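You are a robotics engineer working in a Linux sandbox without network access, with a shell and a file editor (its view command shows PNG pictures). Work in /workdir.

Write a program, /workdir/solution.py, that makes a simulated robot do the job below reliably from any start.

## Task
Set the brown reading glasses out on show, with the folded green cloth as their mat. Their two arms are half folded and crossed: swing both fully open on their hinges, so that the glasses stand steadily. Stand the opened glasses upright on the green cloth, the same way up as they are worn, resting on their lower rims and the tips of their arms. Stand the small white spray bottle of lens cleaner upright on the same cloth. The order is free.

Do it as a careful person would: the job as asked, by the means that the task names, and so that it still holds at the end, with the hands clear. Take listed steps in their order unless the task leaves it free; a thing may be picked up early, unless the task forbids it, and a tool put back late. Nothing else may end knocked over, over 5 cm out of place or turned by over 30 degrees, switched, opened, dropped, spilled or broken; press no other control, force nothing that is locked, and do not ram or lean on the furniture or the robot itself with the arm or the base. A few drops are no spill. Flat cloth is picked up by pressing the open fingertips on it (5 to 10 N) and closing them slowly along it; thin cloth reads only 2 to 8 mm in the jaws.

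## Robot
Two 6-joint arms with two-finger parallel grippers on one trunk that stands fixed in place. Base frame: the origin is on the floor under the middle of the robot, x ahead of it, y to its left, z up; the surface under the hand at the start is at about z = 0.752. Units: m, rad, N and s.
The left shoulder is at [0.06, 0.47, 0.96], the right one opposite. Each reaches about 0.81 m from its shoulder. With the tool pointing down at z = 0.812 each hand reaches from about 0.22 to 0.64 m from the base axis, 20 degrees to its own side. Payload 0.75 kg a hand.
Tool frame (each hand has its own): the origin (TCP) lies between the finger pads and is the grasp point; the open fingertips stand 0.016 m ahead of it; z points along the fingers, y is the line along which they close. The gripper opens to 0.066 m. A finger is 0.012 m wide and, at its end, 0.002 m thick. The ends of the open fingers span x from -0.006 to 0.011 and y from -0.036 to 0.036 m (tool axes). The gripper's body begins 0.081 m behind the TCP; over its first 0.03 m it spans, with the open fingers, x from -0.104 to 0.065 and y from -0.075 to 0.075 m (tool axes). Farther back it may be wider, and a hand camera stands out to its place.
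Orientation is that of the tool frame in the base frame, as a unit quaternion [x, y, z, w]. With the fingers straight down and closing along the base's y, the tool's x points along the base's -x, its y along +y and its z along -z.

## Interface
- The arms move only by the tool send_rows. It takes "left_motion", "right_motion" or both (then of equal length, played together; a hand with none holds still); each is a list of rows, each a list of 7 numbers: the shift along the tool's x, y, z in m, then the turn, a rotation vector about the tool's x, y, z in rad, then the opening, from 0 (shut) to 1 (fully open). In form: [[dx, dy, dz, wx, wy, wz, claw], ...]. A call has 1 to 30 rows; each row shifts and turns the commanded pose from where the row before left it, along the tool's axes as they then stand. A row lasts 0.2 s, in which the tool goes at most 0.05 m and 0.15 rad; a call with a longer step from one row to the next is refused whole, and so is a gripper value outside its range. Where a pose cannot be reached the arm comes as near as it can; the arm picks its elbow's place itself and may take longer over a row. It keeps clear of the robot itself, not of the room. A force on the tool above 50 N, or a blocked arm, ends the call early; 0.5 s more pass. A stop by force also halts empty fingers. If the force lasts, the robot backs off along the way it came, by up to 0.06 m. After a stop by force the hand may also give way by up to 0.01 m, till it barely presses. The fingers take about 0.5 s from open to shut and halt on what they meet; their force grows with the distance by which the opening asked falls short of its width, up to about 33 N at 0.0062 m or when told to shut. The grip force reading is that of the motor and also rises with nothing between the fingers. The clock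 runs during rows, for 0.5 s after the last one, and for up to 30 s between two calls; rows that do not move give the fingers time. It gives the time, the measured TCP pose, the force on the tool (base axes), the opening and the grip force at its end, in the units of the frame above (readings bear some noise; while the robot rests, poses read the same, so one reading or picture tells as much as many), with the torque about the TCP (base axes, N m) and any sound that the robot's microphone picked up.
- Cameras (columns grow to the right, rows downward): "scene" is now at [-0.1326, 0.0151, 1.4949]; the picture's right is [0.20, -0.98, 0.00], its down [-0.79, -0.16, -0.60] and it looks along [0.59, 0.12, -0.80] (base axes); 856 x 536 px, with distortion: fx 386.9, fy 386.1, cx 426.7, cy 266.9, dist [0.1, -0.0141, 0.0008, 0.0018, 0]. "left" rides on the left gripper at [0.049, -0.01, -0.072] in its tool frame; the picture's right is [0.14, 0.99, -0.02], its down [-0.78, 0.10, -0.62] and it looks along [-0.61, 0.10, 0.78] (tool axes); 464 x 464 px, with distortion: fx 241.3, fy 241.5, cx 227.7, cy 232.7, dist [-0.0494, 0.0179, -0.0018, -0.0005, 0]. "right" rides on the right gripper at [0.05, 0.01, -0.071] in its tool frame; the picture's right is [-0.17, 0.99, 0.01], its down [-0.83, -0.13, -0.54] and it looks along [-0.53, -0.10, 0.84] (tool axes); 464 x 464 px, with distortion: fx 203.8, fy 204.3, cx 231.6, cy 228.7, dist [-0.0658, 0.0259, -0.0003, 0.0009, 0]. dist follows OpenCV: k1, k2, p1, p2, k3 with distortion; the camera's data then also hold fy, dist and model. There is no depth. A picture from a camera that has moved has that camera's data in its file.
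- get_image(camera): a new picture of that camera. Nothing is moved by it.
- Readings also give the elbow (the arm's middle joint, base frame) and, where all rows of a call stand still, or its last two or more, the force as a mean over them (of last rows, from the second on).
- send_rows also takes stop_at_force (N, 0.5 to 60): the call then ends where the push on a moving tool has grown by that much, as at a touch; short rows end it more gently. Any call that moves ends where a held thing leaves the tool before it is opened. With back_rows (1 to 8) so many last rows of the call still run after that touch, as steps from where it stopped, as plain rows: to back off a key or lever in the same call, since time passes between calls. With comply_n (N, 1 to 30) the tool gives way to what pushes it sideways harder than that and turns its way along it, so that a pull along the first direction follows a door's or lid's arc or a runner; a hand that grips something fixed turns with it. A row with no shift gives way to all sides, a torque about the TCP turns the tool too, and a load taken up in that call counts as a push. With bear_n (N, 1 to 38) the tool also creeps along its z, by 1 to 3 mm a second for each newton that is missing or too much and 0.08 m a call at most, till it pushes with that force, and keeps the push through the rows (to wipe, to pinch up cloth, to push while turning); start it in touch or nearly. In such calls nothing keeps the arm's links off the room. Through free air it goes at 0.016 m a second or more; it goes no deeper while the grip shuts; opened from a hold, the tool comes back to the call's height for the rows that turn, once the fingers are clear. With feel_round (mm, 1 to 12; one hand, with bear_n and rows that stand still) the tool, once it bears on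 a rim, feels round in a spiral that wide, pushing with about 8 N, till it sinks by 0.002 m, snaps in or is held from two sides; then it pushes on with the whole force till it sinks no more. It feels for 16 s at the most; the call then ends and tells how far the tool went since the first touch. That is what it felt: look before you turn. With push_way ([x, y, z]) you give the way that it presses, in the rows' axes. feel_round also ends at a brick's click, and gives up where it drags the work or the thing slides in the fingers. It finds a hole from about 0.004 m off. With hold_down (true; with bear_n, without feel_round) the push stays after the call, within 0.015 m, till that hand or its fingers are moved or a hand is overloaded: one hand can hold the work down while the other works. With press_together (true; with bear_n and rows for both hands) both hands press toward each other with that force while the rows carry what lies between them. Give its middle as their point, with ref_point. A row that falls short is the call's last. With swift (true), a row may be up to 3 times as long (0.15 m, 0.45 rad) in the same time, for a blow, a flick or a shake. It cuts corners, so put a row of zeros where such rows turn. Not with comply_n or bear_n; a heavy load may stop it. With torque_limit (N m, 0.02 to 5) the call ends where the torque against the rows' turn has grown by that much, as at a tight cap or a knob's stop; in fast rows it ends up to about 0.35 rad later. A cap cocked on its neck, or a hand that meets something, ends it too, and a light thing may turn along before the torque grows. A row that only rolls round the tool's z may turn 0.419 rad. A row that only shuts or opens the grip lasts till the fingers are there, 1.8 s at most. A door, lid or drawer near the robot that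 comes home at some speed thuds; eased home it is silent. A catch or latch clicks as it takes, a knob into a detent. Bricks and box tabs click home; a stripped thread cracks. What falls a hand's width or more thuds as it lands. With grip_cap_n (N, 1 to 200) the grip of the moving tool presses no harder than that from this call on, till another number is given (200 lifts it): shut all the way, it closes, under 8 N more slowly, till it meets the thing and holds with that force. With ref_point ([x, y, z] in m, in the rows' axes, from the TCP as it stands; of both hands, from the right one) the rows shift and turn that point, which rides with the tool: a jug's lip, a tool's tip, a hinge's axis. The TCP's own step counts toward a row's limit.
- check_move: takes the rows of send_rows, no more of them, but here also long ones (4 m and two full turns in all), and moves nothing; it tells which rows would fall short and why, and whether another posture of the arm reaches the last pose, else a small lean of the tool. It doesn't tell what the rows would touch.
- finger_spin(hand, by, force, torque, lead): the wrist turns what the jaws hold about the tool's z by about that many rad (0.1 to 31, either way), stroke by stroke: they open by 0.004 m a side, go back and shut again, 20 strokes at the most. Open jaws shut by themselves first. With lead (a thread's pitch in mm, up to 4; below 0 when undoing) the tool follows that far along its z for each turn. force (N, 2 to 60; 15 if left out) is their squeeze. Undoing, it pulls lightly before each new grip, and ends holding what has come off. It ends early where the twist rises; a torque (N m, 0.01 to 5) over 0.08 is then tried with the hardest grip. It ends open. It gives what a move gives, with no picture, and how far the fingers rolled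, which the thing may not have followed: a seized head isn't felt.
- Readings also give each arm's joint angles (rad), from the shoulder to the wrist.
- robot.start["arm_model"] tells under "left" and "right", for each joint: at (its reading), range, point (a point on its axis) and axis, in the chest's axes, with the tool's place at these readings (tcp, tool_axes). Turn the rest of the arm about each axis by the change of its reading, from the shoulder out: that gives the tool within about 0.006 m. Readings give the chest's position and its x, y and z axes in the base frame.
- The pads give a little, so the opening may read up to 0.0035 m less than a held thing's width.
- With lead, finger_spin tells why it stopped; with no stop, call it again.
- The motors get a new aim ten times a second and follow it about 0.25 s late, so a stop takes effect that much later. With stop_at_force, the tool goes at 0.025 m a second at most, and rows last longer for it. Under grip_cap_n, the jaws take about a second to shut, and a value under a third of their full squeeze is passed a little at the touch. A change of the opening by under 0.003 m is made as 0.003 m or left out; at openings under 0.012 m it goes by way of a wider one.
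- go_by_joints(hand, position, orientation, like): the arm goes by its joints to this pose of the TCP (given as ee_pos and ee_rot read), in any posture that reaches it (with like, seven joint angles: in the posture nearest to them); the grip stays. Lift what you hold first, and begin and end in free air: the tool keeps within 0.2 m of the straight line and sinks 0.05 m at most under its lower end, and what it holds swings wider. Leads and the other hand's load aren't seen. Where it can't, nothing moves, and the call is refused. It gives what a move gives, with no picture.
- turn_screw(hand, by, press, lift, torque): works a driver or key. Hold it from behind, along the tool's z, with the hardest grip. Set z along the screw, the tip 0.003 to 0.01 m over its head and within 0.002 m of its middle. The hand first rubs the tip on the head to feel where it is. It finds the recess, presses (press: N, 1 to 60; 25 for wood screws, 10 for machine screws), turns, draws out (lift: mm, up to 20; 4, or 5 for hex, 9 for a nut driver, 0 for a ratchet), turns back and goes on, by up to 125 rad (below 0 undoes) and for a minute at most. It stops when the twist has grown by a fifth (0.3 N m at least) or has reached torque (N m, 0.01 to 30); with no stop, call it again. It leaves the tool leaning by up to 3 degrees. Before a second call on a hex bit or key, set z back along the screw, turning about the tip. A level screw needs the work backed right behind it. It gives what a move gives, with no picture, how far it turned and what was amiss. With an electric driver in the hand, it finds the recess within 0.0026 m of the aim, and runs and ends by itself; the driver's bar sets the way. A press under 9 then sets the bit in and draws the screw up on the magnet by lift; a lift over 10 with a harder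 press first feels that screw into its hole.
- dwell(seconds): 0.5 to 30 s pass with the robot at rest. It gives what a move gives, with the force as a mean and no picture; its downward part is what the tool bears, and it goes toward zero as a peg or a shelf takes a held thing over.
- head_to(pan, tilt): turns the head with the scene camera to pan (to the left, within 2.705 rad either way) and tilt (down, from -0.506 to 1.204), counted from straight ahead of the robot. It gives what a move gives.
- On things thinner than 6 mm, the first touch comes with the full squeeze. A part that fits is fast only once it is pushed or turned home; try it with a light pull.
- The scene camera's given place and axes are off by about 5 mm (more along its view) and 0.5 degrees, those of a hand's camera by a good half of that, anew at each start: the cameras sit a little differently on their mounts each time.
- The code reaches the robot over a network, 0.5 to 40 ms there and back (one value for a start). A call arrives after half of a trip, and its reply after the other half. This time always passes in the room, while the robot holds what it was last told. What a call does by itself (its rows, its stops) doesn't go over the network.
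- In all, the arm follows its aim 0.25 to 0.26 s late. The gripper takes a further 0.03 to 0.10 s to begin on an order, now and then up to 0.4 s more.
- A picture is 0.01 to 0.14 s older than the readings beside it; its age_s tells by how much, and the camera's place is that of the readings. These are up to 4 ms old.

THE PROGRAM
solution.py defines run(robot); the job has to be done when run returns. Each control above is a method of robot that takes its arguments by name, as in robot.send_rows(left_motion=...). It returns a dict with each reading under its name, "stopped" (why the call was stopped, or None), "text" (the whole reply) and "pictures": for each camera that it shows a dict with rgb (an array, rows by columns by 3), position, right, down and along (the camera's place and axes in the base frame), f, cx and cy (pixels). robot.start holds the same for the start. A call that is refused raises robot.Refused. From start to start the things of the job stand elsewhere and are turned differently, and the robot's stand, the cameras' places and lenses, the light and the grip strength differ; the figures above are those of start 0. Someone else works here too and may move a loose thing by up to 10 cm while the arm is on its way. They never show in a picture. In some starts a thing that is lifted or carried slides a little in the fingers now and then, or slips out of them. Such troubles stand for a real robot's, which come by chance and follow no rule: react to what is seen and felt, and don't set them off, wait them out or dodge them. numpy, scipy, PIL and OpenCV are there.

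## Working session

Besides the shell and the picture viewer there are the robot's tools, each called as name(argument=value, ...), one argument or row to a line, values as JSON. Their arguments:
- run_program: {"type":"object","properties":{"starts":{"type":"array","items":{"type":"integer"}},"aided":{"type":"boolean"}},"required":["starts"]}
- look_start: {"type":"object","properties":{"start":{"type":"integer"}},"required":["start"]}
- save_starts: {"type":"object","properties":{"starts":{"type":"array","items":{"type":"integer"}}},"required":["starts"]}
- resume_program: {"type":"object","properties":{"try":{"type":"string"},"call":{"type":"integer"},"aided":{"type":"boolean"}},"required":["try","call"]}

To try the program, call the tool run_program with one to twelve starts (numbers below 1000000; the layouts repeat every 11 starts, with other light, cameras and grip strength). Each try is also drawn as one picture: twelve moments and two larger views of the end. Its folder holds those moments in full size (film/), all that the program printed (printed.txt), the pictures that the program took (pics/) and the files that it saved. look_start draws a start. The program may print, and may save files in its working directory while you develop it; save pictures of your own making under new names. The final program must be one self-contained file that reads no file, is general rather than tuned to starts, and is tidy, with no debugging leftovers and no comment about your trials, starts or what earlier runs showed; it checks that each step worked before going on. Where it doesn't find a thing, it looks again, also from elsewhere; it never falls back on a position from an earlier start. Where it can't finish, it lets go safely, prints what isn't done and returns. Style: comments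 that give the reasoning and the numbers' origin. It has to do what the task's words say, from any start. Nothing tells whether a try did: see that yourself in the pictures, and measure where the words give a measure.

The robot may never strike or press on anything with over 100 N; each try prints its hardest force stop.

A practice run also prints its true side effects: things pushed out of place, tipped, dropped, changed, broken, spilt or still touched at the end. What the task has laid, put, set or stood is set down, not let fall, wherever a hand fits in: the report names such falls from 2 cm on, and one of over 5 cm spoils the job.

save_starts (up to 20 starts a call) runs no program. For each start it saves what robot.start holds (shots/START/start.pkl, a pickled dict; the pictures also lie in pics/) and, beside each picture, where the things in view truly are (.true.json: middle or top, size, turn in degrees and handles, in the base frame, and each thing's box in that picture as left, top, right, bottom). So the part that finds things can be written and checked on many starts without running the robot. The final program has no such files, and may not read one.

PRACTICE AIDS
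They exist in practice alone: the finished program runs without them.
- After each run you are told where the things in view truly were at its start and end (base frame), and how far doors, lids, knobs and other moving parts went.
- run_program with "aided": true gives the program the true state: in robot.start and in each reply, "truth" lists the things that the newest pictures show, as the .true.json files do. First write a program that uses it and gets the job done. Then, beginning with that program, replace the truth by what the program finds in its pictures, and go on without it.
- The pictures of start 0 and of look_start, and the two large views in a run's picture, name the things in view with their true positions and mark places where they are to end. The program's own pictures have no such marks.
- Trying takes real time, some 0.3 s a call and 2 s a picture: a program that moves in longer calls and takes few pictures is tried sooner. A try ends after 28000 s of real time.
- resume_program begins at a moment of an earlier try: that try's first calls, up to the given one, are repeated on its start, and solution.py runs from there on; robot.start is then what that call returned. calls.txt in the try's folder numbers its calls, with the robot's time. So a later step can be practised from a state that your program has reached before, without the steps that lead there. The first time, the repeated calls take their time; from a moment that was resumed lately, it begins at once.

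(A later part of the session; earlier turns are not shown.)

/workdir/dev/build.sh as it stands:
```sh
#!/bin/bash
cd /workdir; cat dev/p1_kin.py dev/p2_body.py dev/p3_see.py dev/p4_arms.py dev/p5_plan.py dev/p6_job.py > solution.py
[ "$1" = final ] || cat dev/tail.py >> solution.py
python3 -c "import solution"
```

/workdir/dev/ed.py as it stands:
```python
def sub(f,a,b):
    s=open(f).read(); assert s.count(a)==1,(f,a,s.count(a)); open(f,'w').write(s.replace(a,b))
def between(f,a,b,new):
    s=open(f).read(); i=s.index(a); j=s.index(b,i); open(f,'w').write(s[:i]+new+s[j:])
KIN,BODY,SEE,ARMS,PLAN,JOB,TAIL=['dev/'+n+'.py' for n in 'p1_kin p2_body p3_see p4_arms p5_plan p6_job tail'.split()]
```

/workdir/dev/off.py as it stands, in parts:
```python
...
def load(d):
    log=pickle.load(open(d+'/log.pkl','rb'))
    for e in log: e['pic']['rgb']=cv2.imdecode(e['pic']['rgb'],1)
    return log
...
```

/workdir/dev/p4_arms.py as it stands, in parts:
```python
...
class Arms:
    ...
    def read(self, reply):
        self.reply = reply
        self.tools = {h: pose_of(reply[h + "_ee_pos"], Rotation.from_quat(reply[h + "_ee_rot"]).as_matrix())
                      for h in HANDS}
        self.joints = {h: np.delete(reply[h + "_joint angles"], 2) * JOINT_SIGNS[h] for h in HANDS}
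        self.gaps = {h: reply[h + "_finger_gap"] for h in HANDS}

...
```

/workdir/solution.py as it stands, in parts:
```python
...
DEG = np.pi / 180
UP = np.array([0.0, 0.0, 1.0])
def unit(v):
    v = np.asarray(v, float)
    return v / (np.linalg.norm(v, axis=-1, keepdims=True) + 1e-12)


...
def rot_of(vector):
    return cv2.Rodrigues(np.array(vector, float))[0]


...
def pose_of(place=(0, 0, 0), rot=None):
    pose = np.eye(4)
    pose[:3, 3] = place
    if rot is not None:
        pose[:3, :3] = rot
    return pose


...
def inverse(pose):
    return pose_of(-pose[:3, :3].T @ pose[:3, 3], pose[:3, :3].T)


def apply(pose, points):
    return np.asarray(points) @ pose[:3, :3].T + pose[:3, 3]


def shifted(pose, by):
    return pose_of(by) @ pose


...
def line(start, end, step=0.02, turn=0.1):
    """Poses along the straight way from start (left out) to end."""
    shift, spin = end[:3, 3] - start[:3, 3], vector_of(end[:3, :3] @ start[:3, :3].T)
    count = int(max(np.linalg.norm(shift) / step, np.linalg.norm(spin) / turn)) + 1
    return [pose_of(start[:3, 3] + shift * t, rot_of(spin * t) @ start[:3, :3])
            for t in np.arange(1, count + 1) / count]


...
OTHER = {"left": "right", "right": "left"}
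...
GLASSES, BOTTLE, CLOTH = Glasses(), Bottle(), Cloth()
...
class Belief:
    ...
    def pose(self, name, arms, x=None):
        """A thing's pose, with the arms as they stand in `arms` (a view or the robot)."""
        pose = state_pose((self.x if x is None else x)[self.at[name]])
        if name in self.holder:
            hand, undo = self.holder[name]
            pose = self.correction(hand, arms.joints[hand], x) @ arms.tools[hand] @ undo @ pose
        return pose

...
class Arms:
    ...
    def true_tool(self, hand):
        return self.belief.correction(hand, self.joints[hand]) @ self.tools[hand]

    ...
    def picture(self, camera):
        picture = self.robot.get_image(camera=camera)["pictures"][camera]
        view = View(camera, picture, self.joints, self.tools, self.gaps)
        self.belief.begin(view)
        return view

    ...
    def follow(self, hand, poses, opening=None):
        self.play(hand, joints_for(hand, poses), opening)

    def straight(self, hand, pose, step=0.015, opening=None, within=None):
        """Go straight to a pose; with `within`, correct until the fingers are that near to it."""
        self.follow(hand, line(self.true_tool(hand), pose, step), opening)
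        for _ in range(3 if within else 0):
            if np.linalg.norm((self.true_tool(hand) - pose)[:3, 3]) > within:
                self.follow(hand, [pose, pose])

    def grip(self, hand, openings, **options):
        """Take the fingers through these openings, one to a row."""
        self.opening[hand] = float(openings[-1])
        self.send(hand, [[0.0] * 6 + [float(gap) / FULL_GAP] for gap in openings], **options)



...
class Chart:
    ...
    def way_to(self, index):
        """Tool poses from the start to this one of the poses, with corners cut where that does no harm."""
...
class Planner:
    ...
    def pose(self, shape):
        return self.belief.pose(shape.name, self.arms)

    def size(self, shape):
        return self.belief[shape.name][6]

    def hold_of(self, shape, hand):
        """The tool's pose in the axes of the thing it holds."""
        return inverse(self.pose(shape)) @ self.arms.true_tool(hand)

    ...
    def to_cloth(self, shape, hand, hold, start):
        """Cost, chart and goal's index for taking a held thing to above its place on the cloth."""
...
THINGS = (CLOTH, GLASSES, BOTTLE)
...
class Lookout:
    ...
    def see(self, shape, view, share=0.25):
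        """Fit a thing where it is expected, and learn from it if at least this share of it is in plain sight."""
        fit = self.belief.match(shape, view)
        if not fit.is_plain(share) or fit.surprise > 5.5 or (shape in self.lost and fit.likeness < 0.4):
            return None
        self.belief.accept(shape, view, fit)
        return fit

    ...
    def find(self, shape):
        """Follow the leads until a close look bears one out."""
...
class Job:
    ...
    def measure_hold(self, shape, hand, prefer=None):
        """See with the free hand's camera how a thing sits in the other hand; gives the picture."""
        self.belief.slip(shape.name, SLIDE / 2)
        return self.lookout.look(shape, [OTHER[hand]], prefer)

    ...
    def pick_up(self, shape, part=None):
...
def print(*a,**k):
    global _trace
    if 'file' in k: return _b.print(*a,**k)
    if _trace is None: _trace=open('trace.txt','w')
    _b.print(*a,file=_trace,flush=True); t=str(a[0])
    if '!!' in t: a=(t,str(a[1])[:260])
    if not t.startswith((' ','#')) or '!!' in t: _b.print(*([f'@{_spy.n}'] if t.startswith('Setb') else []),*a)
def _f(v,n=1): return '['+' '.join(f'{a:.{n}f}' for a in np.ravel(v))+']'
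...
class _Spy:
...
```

View /workdir/v/a.png

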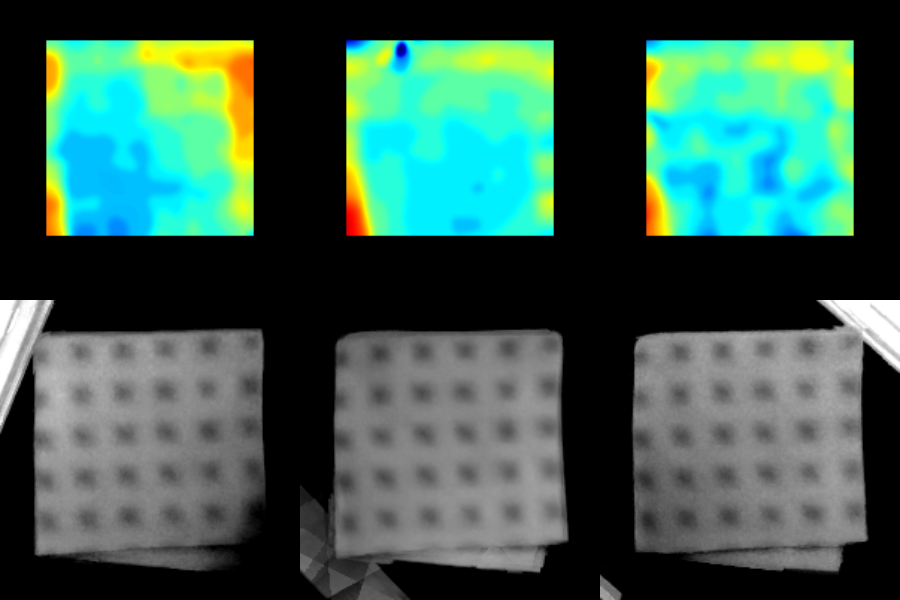

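```bash
cd /workdir && cat runs/010_start9/exp.txt; cat > dev/exp_cloth.py <<'E'

def run(robot):
    global _spy,_job
    _spy=_Spy(robot); J=_job=Job(_spy); A=J.arms; P=J.planner; L=J.lookout; B=J.belief
    out=open('exp.txt','w')
    try:
        for s in THINGS: L.find(s)
        hand=J.pick_up(BOTTLE)
        c,chart,i=P.to_cloth(BOTTLE,hand,P.hold_of(BOTTLE,hand),P.pose(BOTTLE)); A.follow(hand,chart.way_to(i)); R=chart.poses[i][:3,:3]
        L.see(CLOTH,J.measure_hold(BOTTLE,hand),.4)
        pts=[(x,y,z) for z in (15,8) for x,y in ((0,5),(-40,5),(40,5),(0,45),(0,-35),(40,45),(-40,45),(-40,-35),(40,-35))]
        hold=P.hold_of(BOTTLE,hand)
        def truth():
            A.picture(OTHER[hand]); _spy.log.pop(); T=_spy.truth; b=T['spray bottle']; u=unit(-np.array(T['spray button']['axis']) if 'spray button' in T else np.array(T['spray cap']['centre'])-b['centre'])
            return np.array(b['centre'])-u*max(b['size'])/2,u
        f,u=truth(); off=P.pose(BOTTLE)[:3,3]-f; C=inverse(P.pose(CLOTH))
        def say():
            f,u=truth(); return _f(apply(C,f+off)/P.size(CLOTH)*1e3,0)+_f((C[:3,:3]@u)[:2]/DEG,0)
        for x,y,z in pts:
            f,u=truth(); hold=inverse(pose_of(f+off,rot_of(np.cross(UP,u))@R))@A.true_tool(hand)
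            goal=pose_of(apply(P.pose(CLOTH),np.array([x,y,z])/1e3*P.size(CLOTH)),R)
            A.straight(hand, shifted(goal, UP * 0.016) @ hold, 0.008, within=0.0015)
            A.straight(hand, goal @ hold, 0.004); o=[say()]
            A.grip(hand,[.034,.038,.045]); o.append(say())
            A.grip(hand,[.05]*15); o.append(say())
            print(x,y,z,*o,file=out,flush=True)
            f,u=truth()
            if u[2]<.85: break
            A.straight(hand,pose_of(f+off,rot_of(np.cross(UP,u))@R)@P.hold_of(BOTTLE,hand),.004)
            A.grip(hand,[.045,.038,0,0,0,0]); A.straight(hand,shifted(A.true_tool(hand),UP*.025),.01)
    except Exception: print(_tb.format_exc()[-300:])
    for e in _spy.log: e['pic']['rgb']=cv2.imencode('.png',e['pic']['rgb'])[1]
    _pk.dump(_spy.log,open('log.pkl','wb'))
E
dev/build.sh; cat dev/exp_cloth.py >> solution.py
```

```text
0 -30 foot [1 -28 18] tilt 20 [13 -15] dyaw 0
0 -15 foot [1 -14 16] tilt 7 [1 -7] dyaw 0
0 0 foot [0 0 17] tilt 5 [2 -5] dyaw 0
0 15 foot [-0 17 17] tilt 3 [-0 -3] dyaw 0
0 30 foot [1 30 17] tilt 4 [1 -4] dyaw 0
```

run_program(
  starts=[9,4,0],
  aided=true,
)

```text
start 9: the program ran to its end; ended at 128 s after 85 calls; force stops 0; side effects: spray tipped; picture: runs/014_start9/film.png
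truly, at the start (base frame, m): reading glasses left temple middle [0.471, -0.064, 0.762], turned to 33.8 degrees (shut 84.0, open 0.0); reading glasses right temple middle [0.498, -0.052, 0.762], turned to 41.3 degrees (shut 88.0, open 0.0); reading glasses middle [0.475, 0.01, 0.762], turned -169.0 degrees; folded cleaning cloth middle [0.285, 0.186, 0.748]; spray bottle middle [0.487, 0.153, 0.782], turned -88.0 degrees; spray cap middle [0.487, 0.153, 0.838], turned -88.0 degrees; spray pump middle [0.487, 0.153, 0.79], turned -88.0 degrees; grey sunglasses middle [0.617, 0.253, 0.757], turned -95.0 degrees; blue glasses case middle [0.61, 0.254, 0.75], turned -94.0 degrees; blue glasses case lid middle [0.663, 0.251, 0.788], turned to 100.0 degrees (shut 0.0, open 100.0); cleaner lid middle [0.543, -0.379, 0.832], turned to -0.0 degrees (shut 0.0, open 98.0); lens brush middle [0.593, -0.203, 0.747], turned -72.0 degrees; cleaner start button middle [0.486, -0.444, 0.823], slid to -0.0 (shut 0.0, open 0.002); ultrasonic cleaner middle [0.532, -0.38, 0.781], turned -86.0 degrees
truly, at the end (base frame, m): reading glasses right temple middle [0.498, -0.052, 0.762], turned to 41.3 degrees (shut 88.0, open 0.0); reading glasses middle [0.475, 0.01, 0.762], turned -169.0 degrees; folded cleaning cloth middle [0.285, 0.186, 0.748]; spray bottle middle [0.356, 0.098, 0.761], turned -136.0 degrees; spray pump middle [0.361, 0.092, 0.76], turned -136.0 degrees; spray cap middle [0.395, 0.058, 0.751], turned -136.0 degrees; spray button middle [0.397, 0.056, 0.751], slid to -0.0 (shut 0.0, open 0.004); blue glasses case middle [0.61, 0.254, 0.75], turned -94.0 degrees; grey sunglasses middle [0.617, 0.253, 0.757], turned -95.0 degrees; blue glasses case lid middle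 [0.663, 0.251, 0.788], turned to 100.0 degrees (shut 0.0, open 100.0)
truly, parts that move: reading glasses left temple turns from 84 (shut) to 0 (open) degrees: 33.8 at the start, 33.8 to 33.8 on the way, 33.8 at the end; reading glasses right temple turns from 88 (shut) to 0 (open) degrees: 41.3 at the start, 41.3 to 41.3 on the way, 41.3 at the end; blue glasses case lid turns from 0 (shut) to 100 (open) degrees: 100 at the start, 100 to 100 on the way, 100 at the end; cleaner lid turns from 0 (shut) to 98 (open) degrees: -0 at the start, -0 to -0 on the way, -0 at the end; cleaner start button slides from 0 (shut) to 2 (open) mm: -0 at the start, -0 to -0 on the way, -0 at the end; thumb stick turns from 0 (shut) to 20 (open) degrees: 0 at the start, 0 to 0 on the way, 0 at the end; grey sunglasses right temple turns from 88 (shut) to 0 (open) degrees: 88.5 at the start, 88.5 to 88.5 on the way, 88.5 at the end; grey sunglasses left temple turns from 84 (shut) to 0 (open) degrees: 83.5 at the start, 83.5 to 83.5 on the way, 83.5 at the end
#85 !! ["left hand out of reach, approached as far as the arm can: row 7 (row 7: the arm would meet the robot's body; short by 0.008 m and 0.052 rad)"]

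start 4: the program ran to its end; ended at 74 s after 36 calls; force stops 0; side effects: spray tipped; spray/cap on the floor; spray/cap was dropped, not set down; picture: runs/014_start4/film.png
truly, at the start (base frame, m): reading glasses left temple middle [0.576, -0.081, 0.811], turned to 34.7 degrees (shut 84.0, open 0.0); reading glasses right temple middle [0.603, -0.07, 0.811], turned to 40.7 degrees (shut 88.0, open 0.0); reading glasses middle [0.577, -0.009, 0.812], turned -166.0 degrees; folded cleaning cloth middle [0.348, 0.046, 0.798]; spray bottle middle [0.627, 0.13, 0.834], turned -114.0 degrees; spray cap middle [0.627, 0.13, 0.894], turned -114.0 degrees; spray pump middle [0.627, 0.13, 0.842], turned -114.0 degrees
truly, at the end (base frame, m): reading glasses left temple middle [0.576, -0.081, 0.811], turned to 34.7 degrees (shut 84.0, open 0.0); reading glasses right temple middle [0.603, -0.07, 0.811], turned to 40.7 degrees (shut 88.0, open 0.0); reading glasses middle [0.577, -0.009, 0.812], turned -166.0 degrees; folded cleaning cloth middle [0.348, 0.046, 0.798]; spray bottle middle [0.112, 0.258, 0.028], turned -115.0 degrees; lens brush middle [0.663, -0.201, 0.796], turned 31.0 degrees
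truly, parts that move: reading glasses left temple turns from 84 (shut) to 0 (open) degrees: 34.7 at the start, 34.7 to 34.7 on the way, 34.7 at the end; reading glasses right temple turns from 88 (shut) to 0 (open) degrees: 40.7 at the start, 40.7 to 40.7 on the way, 40.7 at the end; cleaner start button slides from 0 (shut) to 2 (open) mm: -0 at the start, -0 to -0 on the way, -0 at the end; cleaner lid turns from 0 (shut) to 98 (open) degrees: -0 at the start, -0 to -0 on the way, -0 at the end; thumb stick turns from 0 (shut) to 20 (open) degrees: 0 at the start, 0 to 0 on the way, 0 at the end; grey sunglasses left temple turns from 84 (shut) to 0 (open) degrees: 83.5 at the start, 83.5 to 83.5 on the way, 83.5 at the end; blue glasses case lid turns from 0 (shut) to 100 (open) degrees: 100 at the start, 100 to 100 on the way, 100 at the end; lower controller button slides from 0 (shut) to 2 (open) mm: -0 at the start, -0 to -0 on the way, -0 at the end
#35 !! ['heard: thud']
T['spray button']['axis']) if 'spray button' in T else np.array(T['spray cap']['centre'])-b['centre'])
                                                                                                                                                                ~^^^^^^^^^^^^^
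KeyError: 'spray cap'

start 0: the program ran to its end; ended at 91 s after 56 calls; force stops 0; side effects: spray/cap is still touched; picture: runs/014_start0/film.png
truly, at the start (base frame, m): reading glasses left temple middle [0.476, -0.09, 0.773], turned to 34.4 degrees (shut 84.0, open 0.0); reading glasses right temple middle [0.496, -0.111, 0.774], turned to 40.0 degrees (shut 88.0, open 0.0); reading glasses middle [0.54, -0.067, 0.774], turned 124.0 degrees; folded cleaning cloth middle [0.316, 0.161, 0.762]; spray bottle middle [0.553, 0.088, 0.795], turned -130.0 degrees; spray cap middle [0.553, 0.088, 0.852], turned -130.0 degrees; spray pump middle [0.553, 0.088, 0.803], turned -130.0 degrees; cleaner lid middle [0.487, -0.447, 0.846], turned to -0.0 degrees (shut 0.0, open 98.0); lens brush middle [0.556, -0.31, 0.76], turned -38.0 degrees; cleaner start button middle [0.421, -0.502, 0.836], slid to -0.0 (shut 0.0, open 0.002); ultrasonic cleaner middle [0.477, -0.446, 0.795], turned -95.0 degrees; thumb stick middle [0.669, -0.18, 0.806], turned to 0.0 degrees (shut 0.0, open 20.0)
truly, at the end (base frame, m): reading glasses left temple middle [0.476, -0.09, 0.773], turned to 34.4 degrees (shut 84.0, open 0.0); reading glasses right temple middle [0.496, -0.111, 0.774], turned to 40.0 degrees (shut 88.0, open 0.0); reading glasses middle [0.54, -0.067, 0.774], turned 124.0 degrees; folded cleaning cloth middle [0.316, 0.162, 0.762]; spray bottle middle [0.272, 0.196, 0.806], turned -101.0 degrees; spray pump middle [0.267, 0.196, 0.813], turned -101.0 degrees; spray cap middle [0.241, 0.197, 0.854], turned -101.0 degrees; spray button middle [0.24, 0.197, 0.856], slid to -0.0 (shut 0.0, open 0.004); grey sunglasses middle [0.665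, 0.164, 0.77], turned -104.0 degrees; blue glasses case middle [0.659, 0.167, 0.764], turned -103.0 degrees; grey sunglasses left temple middle [0.677, 0.164, 0.76], turned to 83.5 degrees (shut 84.0, open 0.0); blue glasses case lid middle [0.71, 0.155, 0.802], turned to 100.0 degrees (shut 0.0, open 100.0); game controller middle [0.664, -0.224, 0.778], turned -29.0 degrees; lens brush middle [0.556, -0.31, 0.76], turned -38.0 degrees
truly, parts that move: reading glasses left temple turns from 84 (shut) to 0 (open) degrees: 34.4 at the start, 34.4 to 34.4 on the way, 34.4 at the end; reading glasses right temple turns from 88 (shut) to 0 (open) degrees: 40 at the start, 40 to 40 on the way, 40 at the end; cleaner lid turns from 0 (shut) to 98 (open) degrees: -0 at the start, -0 to -0 on the way, -0 at the end; cleaner start button slides from 0 (shut) to 2 (open) mm: -0 at the start, -0 to -0 on the way, -0 at the end; thumb stick turns from 0 (shut) to 20 (open) degrees: 0 at the start, 0 to 0 on the way, 0 at the end; monitor power button slides from 0 (shut) to 2 (open) mm: -0 at the start, -0 to -0 on the way, -0 at the end; speaker power button slides from 0 (shut) to 1 (open) mm: -0 at the start, -0 to -0 on the way, -0 at the end; blue glasses case lid turns from 0 (shut) to 100 (open) degrees: 100 at the start, 100 to 100 on the way, 100 at the end
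```

```bash
cd /workdir && tail -n 30 runs/014_*/exp.txt
```

```text
==> runs/014_start0/exp.txt <==
0 5 15 [-2 7 13][0 -0] [-2 7 13][-3 -1] [-2 7 13][-3 -1]
-40 5 15 [-41 4 15][-0 -0] [-41 3 17][-18 -22] [-41 4 17][-19 -24]

==> runs/014_start4/exp.txt <==

==> runs/014_start9/exp.txt <==
0 5 15 [1 5 15][0 -0] [1 5 15][0 -0] [1 5 15][0 -0]
-40 5 15 [-39 7 14][-0 -1] [-41 7 14][10 1] [-39 7 15][15 2]
40 5 15 [39 6 15][0 0] [39 6 14][-3 1] [39 6 14][-3 2]
0 45 15 [2 46 15][-0 -1] [2 46 14][3 -0] [3 46 14][14 5]
```

```bash
cd /workdir && python3 - <<'E'
exec(open('dev/ed.py').read())
f='dev/exp_cloth.py'
sub(f,"for z in (15,8)","for z in (0,)")
sub(f,"shifted(goal, UP * 0.016)","shifted(goal, UP * (0.028-z/1e3))")
sub(f,"A.straight(hand, goal @ hold, 0.004); o=[say()]","F=A.reply[hand+'_wrist_force'][2]; A.straight(hand, goal @ hold, 0.004); A.grip(hand,[0]*8); o=[round(A.reply[hand+'_wrist_force'][2]-F),say()]")
sub(f,"            A.straight(hand,pose_of(f+off,rot_of","            A.lead[hand]*=0; A.straight(hand,pose_of(f+off,rot_of") if 0 else None
E
grep -n "command" dev/p4_arms.py | head; dev/build.sh; cat dev/exp_cloth.py >> solution.py; python3 -c "import mujoco" 2>&1 | tail -1; python3 - <<'E'
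import json,glob
for f in sorted(glob.glob('/workdir/shots/*/pics/*scene*.true.json'),key=lambda f:int(f.split('/')[3]))[:11]:
    T=json.load(open(f)); T=T if isinstance(T,list) else T.get('things',T)
    print(f.split('/')[3],[t['centre'] for t in T if 'cloth' in t['name']])
E
```

```text
8:# Friction leaves each joint short of its command by about this much (from the readings).
19:        self.lead = {hand: np.zeros(6) for hand in HANDS}  # command less reading, by joint
59:        """Go through these true joint angles, each joint's command leading it by its dead band."""
63:        command, rows = tool_at(hand, resting + lead), []
68:            for pose in line(command, tool_at(hand, resting + lead), 0.048, 0.145):
69:                step = inverse(command) @ pose
71:                command = pose
74:        miss = inverse(self.tools[hand]) @ command
0 [[0.316, 0.161, 0.762]]
1 [[0.39, 0.196, 0.801]]
2 [[0.292, 0.019, 0.691]]
3 [[0.296, 0.078, 0.753]]
4 [[0.348, 0.046, 0.798]]
5 [[0.348, 0.244, 0.764]]
7 [[0.363, 0.185, 0.755]]
8 [[0.41, -0.047, 0.81]]
9 [[0.285, 0.186, 0.748]]
10 [[0.404, -0.058, 0.811]]
11 [[0.316, 0.161, 0.762]]
```

run_program(
  starts=[9,4,0],
  aided=true,
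)

```text
start 9: the program ran to its end; ended at 154 s after 100 calls; force stops 0; side effects: spray tipped; picture: runs/015_start9/film.png
truly, at the start (base frame, m): reading glasses left temple middle [0.471, -0.064, 0.762], turned to 33.8 degrees (shut 84.0, open 0.0); reading glasses right temple middle [0.498, -0.052, 0.762], turned to 41.3 degrees (shut 88.0, open 0.0); reading glasses middle [0.475, 0.01, 0.762], turned -169.0 degrees; folded cleaning cloth middle [0.285, 0.186, 0.748]; spray bottle middle [0.487, 0.153, 0.782], turned -88.0 degrees; spray cap middle [0.487, 0.153, 0.838], turned -88.0 degrees; spray pump middle [0.487, 0.153, 0.79], turned -88.0 degrees; grey sunglasses middle [0.617, 0.253, 0.757], turned -95.0 degrees; blue glasses case middle [0.61, 0.254, 0.75], turned -94.0 degrees; blue glasses case lid middle [0.663, 0.251, 0.788], turned to 100.0 degrees (shut 0.0, open 100.0); cleaner lid middle [0.543, -0.379, 0.832], turned to -0.0 degrees (shut 0.0, open 98.0); lens brush middle [0.593, -0.203, 0.747], turned -72.0 degrees; cleaner start button middle [0.486, -0.444, 0.823], slid to -0.0 (shut 0.0, open 0.002); ultrasonic cleaner middle [0.532, -0.38, 0.781], turned -86.0 degrees
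truly, at the end (base frame, m): reading glasses left temple middle [0.471, -0.064, 0.762], turned to 33.8 degrees (shut 84.0, open 0.0); reading glasses right temple middle [0.498, -0.052, 0.762], turned to 41.3 degrees (shut 88.0, open 0.0); reading glasses middle [0.475, 0.01, 0.762], turned -169.0 degrees; folded cleaning cloth middle [0.285, 0.186, 0.747]; spray bottle middle [0.238, 0.312, 0.754], turned -41.0 degrees; spray pump middle [0.243, 0.318, 0.754], turned -41.0 degrees; spray cap middle [0.274, 0.356, 0.754], turned -41.0 degrees; spray button middle [0.276, 0.358, 0.754], slid to -0.0 (shut 0.0, open 0.004); blue glasses case middle [0.61, 0.254, 0.75], turned -94.0 degrees; grey sunglasses middle [0.617, 0.253, 0.757], turned -95.0 degrees; grey sunglasses left temple middle [0.629, 0.255, 0.747], turned to 83.5 degrees (shut 84.0, open 0.0); blue glasses case lid middle [0.663, 0.251, 0.788], turned to 100.0 degrees (shut 0.0, open 100.0)
truly, parts that move: reading glasses left temple turns from 84 (shut) to 0 (open) degrees: 33.8 at the start, 33.8 to 33.8 on the way, 33.8 at the end; reading glasses right temple turns from 88 (shut) to 0 (open) degrees: 41.3 at the start, 41.3 to 41.3 on the way, 41.3 at the end; blue glasses case lid turns from 0 (shut) to 100 (open) degrees: 100 at the start, 100 to 100 on the way, 100 at the end; cleaner lid turns from 0 (shut) to 98 (open) degrees: -0 at the start, -0 to -0 on the way, -0 at the end; cleaner start button slides from 0 (shut) to 2 (open) mm: -0 at the start, -0 to -0 on the way, -0 at the end; thumb stick turns from 0 (shut) to 20 (open) degrees: 0 at the start, 0 to 0 on the way, 0 at the end; spray button slides from 0 (shut) to 4 (open) mm: -0 at the start, -0 to -0 on the way, -0 at the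 end; grey sunglasses right temple turns from 88 (shut) to 0 (open) degrees: 88.5 at the start, 88.5 to 88.5 on the way, 88.5 at the end

start 4: the program ran to its end; ended at 236 s after 165 calls; force stops 0; side effects: spray is still touched; picture: runs/015_start4/film.png
truly, at the start (base frame, m): reading glasses left temple middle [0.576, -0.081, 0.811], turned to 34.7 degrees (shut 84.0, open 0.0); reading glasses right temple middle [0.603, -0.07, 0.811], turned to 40.7 degrees (shut 88.0, open 0.0); reading glasses middle [0.577, -0.009, 0.812], turned -166.0 degrees; folded cleaning cloth middle [0.348, 0.046, 0.798]; spray bottle middle [0.627, 0.13, 0.834], turned -114.0 degrees; spray cap middle [0.627, 0.13, 0.894], turned -114.0 degrees; spray pump middle [0.627, 0.13, 0.842], turned -114.0 degrees
truly, at the end (base frame, m): reading glasses left temple middle [0.576, -0.081, 0.811], turned to 34.7 degrees (shut 84.0, open 0.0); reading glasses right temple middle [0.603, -0.07, 0.811], turned to 40.7 degrees (shut 88.0, open 0.0); reading glasses middle [0.577, -0.009, 0.812], turned -166.0 degrees; folded cleaning cloth middle [0.349, 0.046, 0.796]; spray bottle middle [0.348, -0.004, 0.869], turned -25.0 degrees; spray pump middle [0.348, -0.004, 0.877], turned -25.0 degrees; spray cap middle [0.349, -0.002, 0.929], turned -25.0 degrees; spray button middle [0.349, -0.002, 0.932], slid to -0.0 (shut 0.0, open 0.004); lens brush middle [0.663, -0.201, 0.796], turned 31.0 degrees
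truly, parts that move: reading glasses left temple turns from 84 (shut) to 0 (open) degrees: 34.7 at the start, 34.7 to 34.7 on the way, 34.7 at the end; reading glasses right temple turns from 88 (shut) to 0 (open) degrees: 40.7 at the start, 40.7 to 40.7 on the way, 40.7 at the end; cleaner start button slides from 0 (shut) to 2 (open) mm: -0 at the start, -0 to -0 on the way, -0 at the end; cleaner lid turns from 0 (shut) to 98 (open) degrees: -0 at the start, -0 to -0 on the way, -0 at the end; thumb stick turns from 0 (shut) to 20 (open) degrees: 0 at the start, 0 to 0 on the way, 0 at the end; blue glasses case lid turns from 0 (shut) to 100 (open) degrees: 100 at the start, 100 to 100 on the way, 100 at the end; lower controller button slides from 0 (shut) to 2 (open) mm: -0 at the start, -0 to -0 on the way, -0 at the end; upper controller button slides from 0 (shut) to 2 (open) mm: -0 at the start, -0 to -0 on the way, -0 at the end

start 0: the program ran to its end; ended at 79 s after 43 calls; force stops 0; side effects: spray tipped; the hand isn't clear of spray; picture: runs/015_start0/film.png
truly, at the start (base frame, m): reading glasses left temple middle [0.476, -0.09, 0.773], turned to 34.4 degrees (shut 84.0, open 0.0); reading glasses right temple middle [0.496, -0.111, 0.774], turned to 40.0 degrees (shut 88.0, open 0.0); reading glasses middle [0.54, -0.067, 0.774], turned 124.0 degrees; folded cleaning cloth middle [0.316, 0.161, 0.762]; spray bottle middle [0.553, 0.088, 0.795], turned -130.0 degrees; spray cap middle [0.553, 0.088, 0.852], turned -130.0 degrees; spray pump middle [0.553, 0.088, 0.803], turned -130.0 degrees; cleaner lid middle [0.487, -0.447, 0.846], turned to -0.0 degrees (shut 0.0, open 98.0); lens brush middle [0.556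, -0.31, 0.76], turned -38.0 degrees; cleaner start button middle [0.421, -0.502, 0.836], slid to -0.0 (shut 0.0, open 0.002); ultrasonic cleaner middle [0.477, -0.446, 0.795], turned -95.0 degrees; thumb stick middle [0.669, -0.18, 0.806], turned to 0.0 degrees (shut 0.0, open 20.0)
truly, at the end (base frame, m): reading glasses left temple middle [0.476, -0.09, 0.773], turned to 34.4 degrees (shut 84.0, open 0.0); reading glasses right temple middle [0.496, -0.111, 0.774], turned to 40.0 degrees (shut 88.0, open 0.0); reading glasses middle [0.54, -0.067, 0.774], turned 124.0 degrees; folded cleaning cloth middle [0.318, 0.161, 0.762]; spray bottle middle [0.352, 0.148, 0.782], turned -119.0 degrees; spray pump middle [0.359, 0.145, 0.782], turned -119.0 degrees; spray cap middle [0.402, 0.123, 0.784], turned -119.0 degrees; spray button middle [0.404, 0.121, 0.784], slid to -0.0 (shut 0.0, open 0.004); blue glasses case middle [0.659, 0.167, 0.764], turned -103.0 degrees; grey sunglasses middle [0.665, 0.164, 0.77], turned -104.0 degrees; grey sunglasses left temple middle [0.677, 0.164, 0.76], turned to 83.5 degrees (shut 84.0, open 0.0); blue glasses case lid middle [0.71, 0.155, 0.802], turned to 100.0 degrees (shut 0.0, open 100.0); game controller middle [0.664, -0.224, 0.778], turned -29.0 degrees; lens brush middle [0.556, -0.31, 0.76], turned -38.0 degrees
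truly, parts that move: reading glasses left temple turns from 84 (shut) to 0 (open) degrees: 34.4 at the start, 34.4 to 34.4 on the way, 34.4 at the end; reading glasses right temple turns from 88 (shut) to 0 (open) degrees: 40 at the start, 40 to 40 on the way, 40 at the end; cleaner lid turns from 0 (shut) to 98 (open) degrees: -0 at the start, -0 to -0 on the way, -0 at the end; cleaner start button slides from 0 (shut) to 2 (open) mm: -0 at the start, -0 to -0 on the way, -0 at the end; thumb stick turns from 0 (shut) to 20 (open) degrees: 0 at the start, 0 to 0 on the way, 0 at the end; monitor power button slides from 0 (shut) to 2 (open) mm: -0 at the start, -0 to -0 on the way, -0 at the end; speaker power button slides from 0 (shut) to 1 (open) mm: -0 at the start, -0 to -0 on the way, -0 at the end; blue glasses case lid turns from 0 (shut) to 100 (open) degrees: 100 at the start, 100 to 100 on the way, 100 at the end
```

```bash
cd /workdir && tail -n 30 runs/015_*/exp.txt
```

```text
==> runs/015_start0/exp.txt <==
0 5 0 8 [3 7 4][-0 -0] [-6 3 26][51 25] [-6 4 27][51 25]

==> runs/015_start4/exp.txt <==
0 5 0 12 [2 4 6][-1 -0] [-1 -2 12][-2 -1] [-1 -3 12][-1 -1]
-40 5 0 7 [-36 3 5][-2 -0] [-49 -8 13][-1 5] [-49 -8 13][-1 5]
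40 5 0 5 [41 4 6][3 2] [28 -2 12][0 1] [28 -2 12][-0 -0]
0 45 0 7 [5 45 7][-1 -0] [0 46 12][-1 -1] [-0 46 13][-1 -1]
0 -35 0 7 [1 -35 6][5 2] [-10 -41 13][3 5] [-9 -41 13][3 4]
40 45 0 4 [44 47 6][-1 -1] [39 42 13][-0 1] [39 42 13][-0 1]
-40 45 0 6 [-37 46 5][-1 -1] [-47 40 12][-0 -2] [-48 39 12][-0 -2]
-40 -35 0 10 [-37 -36 5][-0 -1] [-49 -48 12][2 2] [-48 -48 12][0 2]
40 -35 0 6 [45 -36 6][0 1] [37 -36 13][-0 1] [37 -36 13][-0 1]

==> runs/015_start9/exp.txt <==
0 5 0 10 [-1 6 3][0 -1] [8 9 11][-3 0] [8 10 11][-3 -0]
-40 5 0 8 [-44 6 4][1 0] [-31 15 11][-1 0] [-31 14 11][-0 1]
40 5 0 6 [39 7 6][-0 -0] [39 4 11][-1 0] [39 4 11][-1 0]
0 45 0 16 [-2 46 6][0 -1] [8 49 12][-5 -1] [8 49 12][-5 -2]
0 -35 0 8 [-1 -35 5][-1 1] [15 -105 14][-53 -22] [22 -119 13][-53 -23]
```

```bash
cd /workdir && python3 - <<'E'
exec(open('dev/ed.py').read())
f='dev/exp_cloth.py'
sub(f,"for z in (0,)","for z in (11,)")
between(f,"F=A.reply[hand+'_wrist_force'][2]; A.straight","\n","g=goal@hold; low=shifted(g,-UP*.012); A.follow(hand,line(A.true_tool(hand),low,.004)+[low]*6+line(low,g,.003)); o=[say()]; A.straight(hand,g,within=.0015); A.grip(hand,[0]*4,grip_cap_n=1.5); o.append(say())")
sub(f,"A.grip(hand,[.034,.038,.045]); o.append(say())","A.grip(hand,[.034,.038,.045])")
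sub(f,"A.grip(hand,[.045,.038,0,0,0,0])","A.grip(hand,[.045,.038,0,0,0,0],grip_cap_n=15)")
sub(f,"print(x,y,z,*o,","print(x,y,*o,A.gaps[hand],")
E
dev/build.sh; cat dev/exp_cloth.py >> solution.py
```

```text
(no output)
```

run_program(
  starts=[9,4,0],
  aided=true,
)

```text
start 9: the program ran to its end; ended at 252 s after 177 calls; force stops 0; side effects: spray is still touched; picture: runs/016_start9/film.png
truly, at the start (base frame, m): reading glasses left temple middle [0.471, -0.064, 0.762], turned to 33.8 degrees (shut 84.0, open 0.0); reading glasses right temple middle [0.498, -0.052, 0.762], turned to 41.3 degrees (shut 88.0, open 0.0); reading glasses middle [0.475, 0.01, 0.762], turned -169.0 degrees; folded cleaning cloth middle [0.285, 0.186, 0.748]; spray bottle middle [0.487, 0.153, 0.782], turned -88.0 degrees; spray cap middle [0.487, 0.153, 0.838], turned -88.0 degrees; spray pump middle [0.487, 0.153, 0.79], turned -88.0 degrees; grey sunglasses middle [0.617, 0.253, 0.757], turned -95.0 degrees; blue glasses case middle [0.61, 0.254, 0.75], turned -94.0 degrees; blue glasses case lid middle [0.663, 0.251, 0.788], turned to 100.0 degrees (shut 0.0, open 100.0); cleaner lid middle [0.543, -0.379, 0.832], turned to -0.0 degrees (shut 0.0, open 98.0); lens brush middle [0.593, -0.203, 0.747], turned -72.0 degrees; cleaner start button middle [0.486, -0.444, 0.823], slid to -0.0 (shut 0.0, open 0.002); ultrasonic cleaner middle [0.532, -0.38, 0.781], turned -86.0 degrees
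truly, at the end (base frame, m): reading glasses left temple middle [0.471, -0.064, 0.762], turned to 33.8 degrees (shut 84.0, open 0.0); reading glasses right temple middle [0.498, -0.052, 0.762], turned to 41.3 degrees (shut 88.0, open 0.0); reading glasses middle [0.475, 0.01, 0.762], turned -169.0 degrees; folded cleaning cloth middle [0.285, 0.187, 0.747]; spray bottle middle [0.235, 0.199, 0.815], turned -92.0 degrees; spray pump middle [0.236, 0.198, 0.823], turned -92.0 degrees; spray cap middle [0.239, 0.194, 0.872], turned -92.0 degrees; spray button middle [0.239, 0.194, 0.874], slid to -0.0 (shut 0.0, open 0.004); blue glasses case middle [0.61, 0.254, 0.75], turned -94.0 degrees; grey sunglasses middle [0.617, 0.253, 0.757], turned -95.0 degrees; grey sunglasses right temple middle [0.626, 0.25, 0.753], turned to 88.5 degrees (shut 88.0, open 0.0); grey sunglasses left temple middle [0.629, 0.255, 0.747], turned to 83.5 degrees (shut 84.0, open 0.0); blue glasses case lid middle [0.663, 0.251, 0.788], turned to 100.0 degrees (shut 0.0, open 100.0)
truly, parts that move: reading glasses left temple turns from 84 (shut) to 0 (open) degrees: 33.8 at the start, 33.8 to 33.8 on the way, 33.8 at the end; reading glasses right temple turns from 88 (shut) to 0 (open) degrees: 41.3 at the start, 41.3 to 41.3 on the way, 41.3 at the end; blue glasses case lid turns from 0 (shut) to 100 (open) degrees: 100 at the start, 100 to 100 on the way, 100 at the end; cleaner lid turns from 0 (shut) to 98 (open) degrees: -0 at the start, -0 to -0 on the way, -0 at the end; cleaner start button slides from 0 (shut) to 2 (open) mm: -0 at the start, -0 to -0 on the way, -0 at the end; thumb stick turns from 0 (shut) to 20 (open) degrees: 0 at the start, 0 to 0 on the way, 0 at the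 end; grey sunglasses right temple turns from 88 (shut) to 0 (open) degrees: 88.5 at the start, 88.5 to 88.5 on the way, 88.5 at the end; grey sunglasses left temple turns from 84 (shut) to 0 (open) degrees: 83.5 at the start, 83.5 to 83.5 on the way, 83.5 at the end
#163 !! ["left hand out of reach, approached as far as the arm can: row 3 (row 3: the arm would meet the robot's body; short by 0.003 m and 0.0 rad)"]
#165 !! ["left hand out of reach, approached as far as the arm can: row 1 (row 1: the arm would meet the robot's body; short by 0.019 m and 0.017 rad)"]
#166 !! ["left hand out of reach, approached as far as the arm can: row 1 (row 1: the arm would meet the robot's body; short by 0.011 m and 0.017 rad)"]
#167 !! ["left hand out of reach, approached as far as the arm can: row 1 (row 1: the arm would meet the robot's body; short by 0.011 m and 0.017 rad)"]
#168 !! ["left hand out of reach, approached as far as the arm can: row 1 (row 1: the arm would meet the robot's body; short by 0.011 m and 0.017 rad)"]

start 4: the program ran to its end; ended at 263 s after 181 calls; force stops 0; side effects: spray is still touched; picture: runs/016_start4/film.png
truly, at the start (base frame, m): reading glasses left temple middle [0.576, -0.081, 0.811], turned to 34.7 degrees (shut 84.0, open 0.0); reading glasses right temple middle [0.603, -0.07, 0.811], turned to 40.7 degrees (shut 88.0, open 0.0); reading glasses middle [0.577, -0.009, 0.812], turned -166.0 degrees; folded cleaning cloth middle [0.348, 0.046, 0.798]; spray bottle middle [0.627, 0.13, 0.834], turned -114.0 degrees; spray cap middle [0.627, 0.13, 0.894], turned -114.0 degrees; spray pump middle [0.627, 0.13, 0.842], turned -114.0 degrees
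truly, at the end (base frame, m): reading glasses left temple middle [0.576, -0.081, 0.811], turned to 34.7 degrees (shut 84.0, open 0.0); reading glasses right temple middle [0.603, -0.07, 0.811], turned to 40.7 degrees (shut 88.0, open 0.0); reading glasses middle [0.577, -0.009, 0.812], turned -166.0 degrees; folded cleaning cloth middle [0.348, 0.046, 0.797]; spray bottle middle [0.351, -0.008, 0.862], turned -121.0 degrees; spray pump middle [0.351, -0.009, 0.871], turned -121.0 degrees; spray cap middle [0.351, -0.01, 0.922], turned -121.0 degrees; spray button middle [0.352, -0.01, 0.925], slid to -0.0 (shut 0.0, open 0.004); lens brush middle [0.663, -0.201, 0.796], turned 31.0 degrees
truly, parts that move: reading glasses left temple turns from 84 (shut) to 0 (open) degrees: 34.7 at the start, 34.7 to 34.7 on the way, 34.7 at the end; reading glasses right temple turns from 88 (shut) to 0 (open) degrees: 40.7 at the start, 40.7 to 40.7 on the way, 40.7 at the end; cleaner start button slides from 0 (shut) to 2 (open) mm: -0 at the start, -0 to -0 on the way, -0 at the end; cleaner lid turns from 0 (shut) to 98 (open) degrees: -0 at the start, -0 to -0 on the way, -0 at the end; thumb stick turns from 0 (shut) to 20 (open) degrees: 0 at the start, 0 to 0 on the way, 0 at the end; grey sunglasses left temple turns from 84 (shut) to 0 (open) degrees: 83.5 at the start, 83.5 to 83.5 on the way, 83.5 at the end; blue glasses case lid turns from 0 (shut) to 100 (open) degrees: 100 at the start, 100 to 100 on the way, 100 at the end; lower controller button slides from 0 (shut) to 2 (open) mm: -0 at the start, -0 to -0 on the way, -0 at the end

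start 0: the program ran to its end; ended at 234 s after 164 calls; force stops 0; side effects: spray tipped; picture: runs/016_start0/film.png
truly, at the start (base frame, m): reading glasses left temple middle [0.476, -0.09, 0.773], turned to 34.4 degrees (shut 84.0, open 0.0); reading glasses right temple middle [0.496, -0.111, 0.774], turned to 40.0 degrees (shut 88.0, open 0.0); reading glasses middle [0.54, -0.067, 0.774], turned 124.0 degrees; folded cleaning cloth middle [0.316, 0.161, 0.762]; spray bottle middle [0.553, 0.088, 0.795], turned -130.0 degrees; spray cap middle [0.553, 0.088, 0.852], turned -130.0 degrees; spray pump middle [0.553, 0.088, 0.803], turned -130.0 degrees; cleaner lid middle [0.487, -0.447, 0.846], turned to -0.0 degrees (shut 0.0, open 98.0); lens brush middle [0.556, -0.31, 0.76], turned -38.0 degrees; cleaner start button middle [0.421, -0.502, 0.836], slid to -0.0 (shut 0.0, open 0.002); ultrasonic cleaner middle [0.477, -0.446, 0.795], turned -95.0 degrees; thumb stick middle [0.669, -0.18, 0.806], turned to 0.0 degrees (shut 0.0, open 20.0)
truly, at the end (base frame, m): reading glasses left temple middle [0.476, -0.09, 0.773], turned to 34.4 degrees (shut 84.0, open 0.0); reading glasses right temple middle [0.496, -0.111, 0.774], turned to 40.0 degrees (shut 88.0, open 0.0); reading glasses middle [0.54, -0.067, 0.774], turned 124.0 degrees; folded cleaning cloth middle [0.318, 0.161, 0.761]; spray bottle middle [0.332, 0.17, 0.781], turned 50.0 degrees; spray pump middle [0.338, 0.166, 0.781], turned 50.0 degrees; spray cap middle [0.376, 0.135, 0.78], turned 50.0 degrees; spray button middle [0.378, 0.133, 0.779], slid to -0.0 (shut 0.0, open 0.004); grey sunglasses middle [0.665, 0.164, 0.77], turned -104.0 degrees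; blue glasses case middle [0.659, 0.167, 0.764], turned -103.0 degrees; blue glasses case lid middle [0.71, 0.155, 0.802], turned to 100.0 degrees (shut 0.0, open 100.0); game controller middle [0.664, -0.224, 0.778], turned -29.0 degrees; lens brush middle [0.556, -0.31, 0.76], turned -38.0 degrees
truly, parts that move: reading glasses left temple turns from 84 (shut) to 0 (open) degrees: 34.4 at the start, 34.4 to 34.4 on the way, 34.4 at the end; reading glasses right temple turns from 88 (shut) to 0 (open) degrees: 40 at the start, 40 to 40 on the way, 40 at the end; cleaner lid turns from 0 (shut) to 98 (open) degrees: -0 at the start, -0 to -0 on the way, -0 at the end; cleaner start button slides from 0 (shut) to 2 (open) mm: -0 at the start, -0 to -0 on the way, -0 at the end; thumb stick turns from 0 (shut) to 20 (open) degrees: 0 at the start, 0 to 0 on the way, 0 at the end; monitor power button slides from 0 (shut) to 2 (open) mm: -0 at the start, -0 to -0 on the way, -0 at the end; speaker power button slides from 0 (shut) to 1 (open) mm: -0 at the start, -0 to -0 on the way, -0 at the end; blue glasses case lid turns from 0 (shut) to 100 (open) degrees: 100 at the start, 100 to 100 on the way, 100 at the end
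#148 !! ["left hand out of reach, approached as far as the arm can: row 1 (row 1: the arm would meet the robot's body; short by 0.005 m and 0.017 rad)"]
#150 !! ["left hand out of reach, approached as far as the arm can: row 1 (row 1: the arm would meet the robot's body; short by 0.018 m and 0.017 rad)"]
#151 !! ["left hand out of reach, approached as far as the arm can: row 1 (row 1: the arm would meet the robot's body; short by 0.019 m and 0.0 rad)"]
#152 !! ["left hand out of reach, approached as far as the arm can: row 1 (row 1: the arm would meet the robot's body; short by 0.017 m and 0.0 rad)"]
#153 !! ["left hand out of reach, approached as far as the arm can: row 1 (row 1: the arm would meet the robot's body; short by 0.018 m and 0.0 rad)"]
#164 !! ["left hand out of reach, approached as far as the arm can: row 5 (row 5: the arm would meet the robot's body; short by 0.005 m and 0.105 rad)"]
```

```bash
cd /workdir && tail -n 30 runs/016_*/exp.txt
```

```text
==> runs/016_start0/exp.txt <==
0 5 [2 7 10][-0 -0] [2 5 13][-0 -0] [0 5 13][0 0] 0.05
-40 5 [-41 5 12][-0 -0] [-41 5 10][0 -0] [-40 7 13][-1 -0] 0.0498
40 5 [41 7 10][-1 -0] [39 7 11][-0 -0] [43 5 14][-1 -0] 0.05
0 45 [2 45 10][-1 -0] [-1 44 10][-1 0] [5 47 14][-1 -0] 0.0498
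0 -35 [-0 -35 9][-1 -0] [0 -37 11][-1 0] [2 -36 13][0 -0] 0.05
40 45 [41 45 11][1 3] [38 42 12][0 3] [38 47 14][-1 1] 0.0496
-40 45 [-39 47 9][0 -0] [-40 45 9][0 -4] [-39 47 12][-4 -3] 0.0502
-40 -35 [-40 -35 29][-0 -0] [-40 -35 27][-0 -0] [-41 -35 16][12 4] 0.0504

==> runs/016_start4/exp.txt <==
0 5 [0 5 8][0 -1] [-0 7 11][-0 -0] [0 6 10][0 -1] 0.0499
-40 5 [-41 7 10][0 -1] [-39 6 14][-1 -1] [-39 5 10][-3 -3] 0.0506
40 5 [40 2 7][0 0] [39 4 10][-0 -0] [41 3 10][-1 -1] 0.0502
0 45 [2 48 10][-1 0] [-1 44 10][-1 1] [1 45 10][-2 -1] 0.0499
0 -35 [-1 -34 8][-0 -0] [1 -36 11][-1 1] [1 -35 11][-2 0] 0.0499
40 45 [40 46 8][0 -1] [40 48 9][-0 -1] [42 47 10][-3 -1] 0.0496
-40 45 [-41 45 11][0 -1] [-39 46 12][0 0] [-40 46 11][-0 -0] 0.0496
-40 -35 [-41 -34 8][-0 -0] [-41 -36 10][-0 -0] [-41 -36 10][-5 -1] 0.0499
40 -35 [38 -37 8][1 -0] [40 -35 10][0 0] [40 -35 11][-0 -0] 0.0496

==> runs/016_start9/exp.txt <==
0 5 [-1 4 9][0 0] [0 5 11][0 0] [-4 7 13][2 -0] 0.0506
-40 5 [-42 3 10][0 0] [-38 5 12][-0 1] [-40 5 13][1 -1] 0.0495
40 5 [39 5 9][-0 -0] [41 5 10][-0 -0] [41 10 13][1 -0] 0.0497
0 45 [1 43 9][0 0] [-1 45 11][-0 -1] [3 45 13][-1 -0] 0.0506
0 -35 [-0 -38 9][1 0] [-1 -35 11][0 -1] [-0 -38 13][-1 -0] 0.0501
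40 45 [38 44 9][0 0] [39 46 10][0 -1] [38 48 13][0 0] 0.0497
-40 45 [-42 47 12][0 -1] [-41 46 12][0 -1] [-41 47 13][1 0] 0.0499
-40 -35 [-41 -37 9][1 -1] [-39 -34 10][0 -1] [-41 -42 13][-0 -1] 0.0506
40 -35 [39 -33 22][-0 -0] [39 -34 22][-0 -0] [40 -34 15][-3 6] 0.049
```

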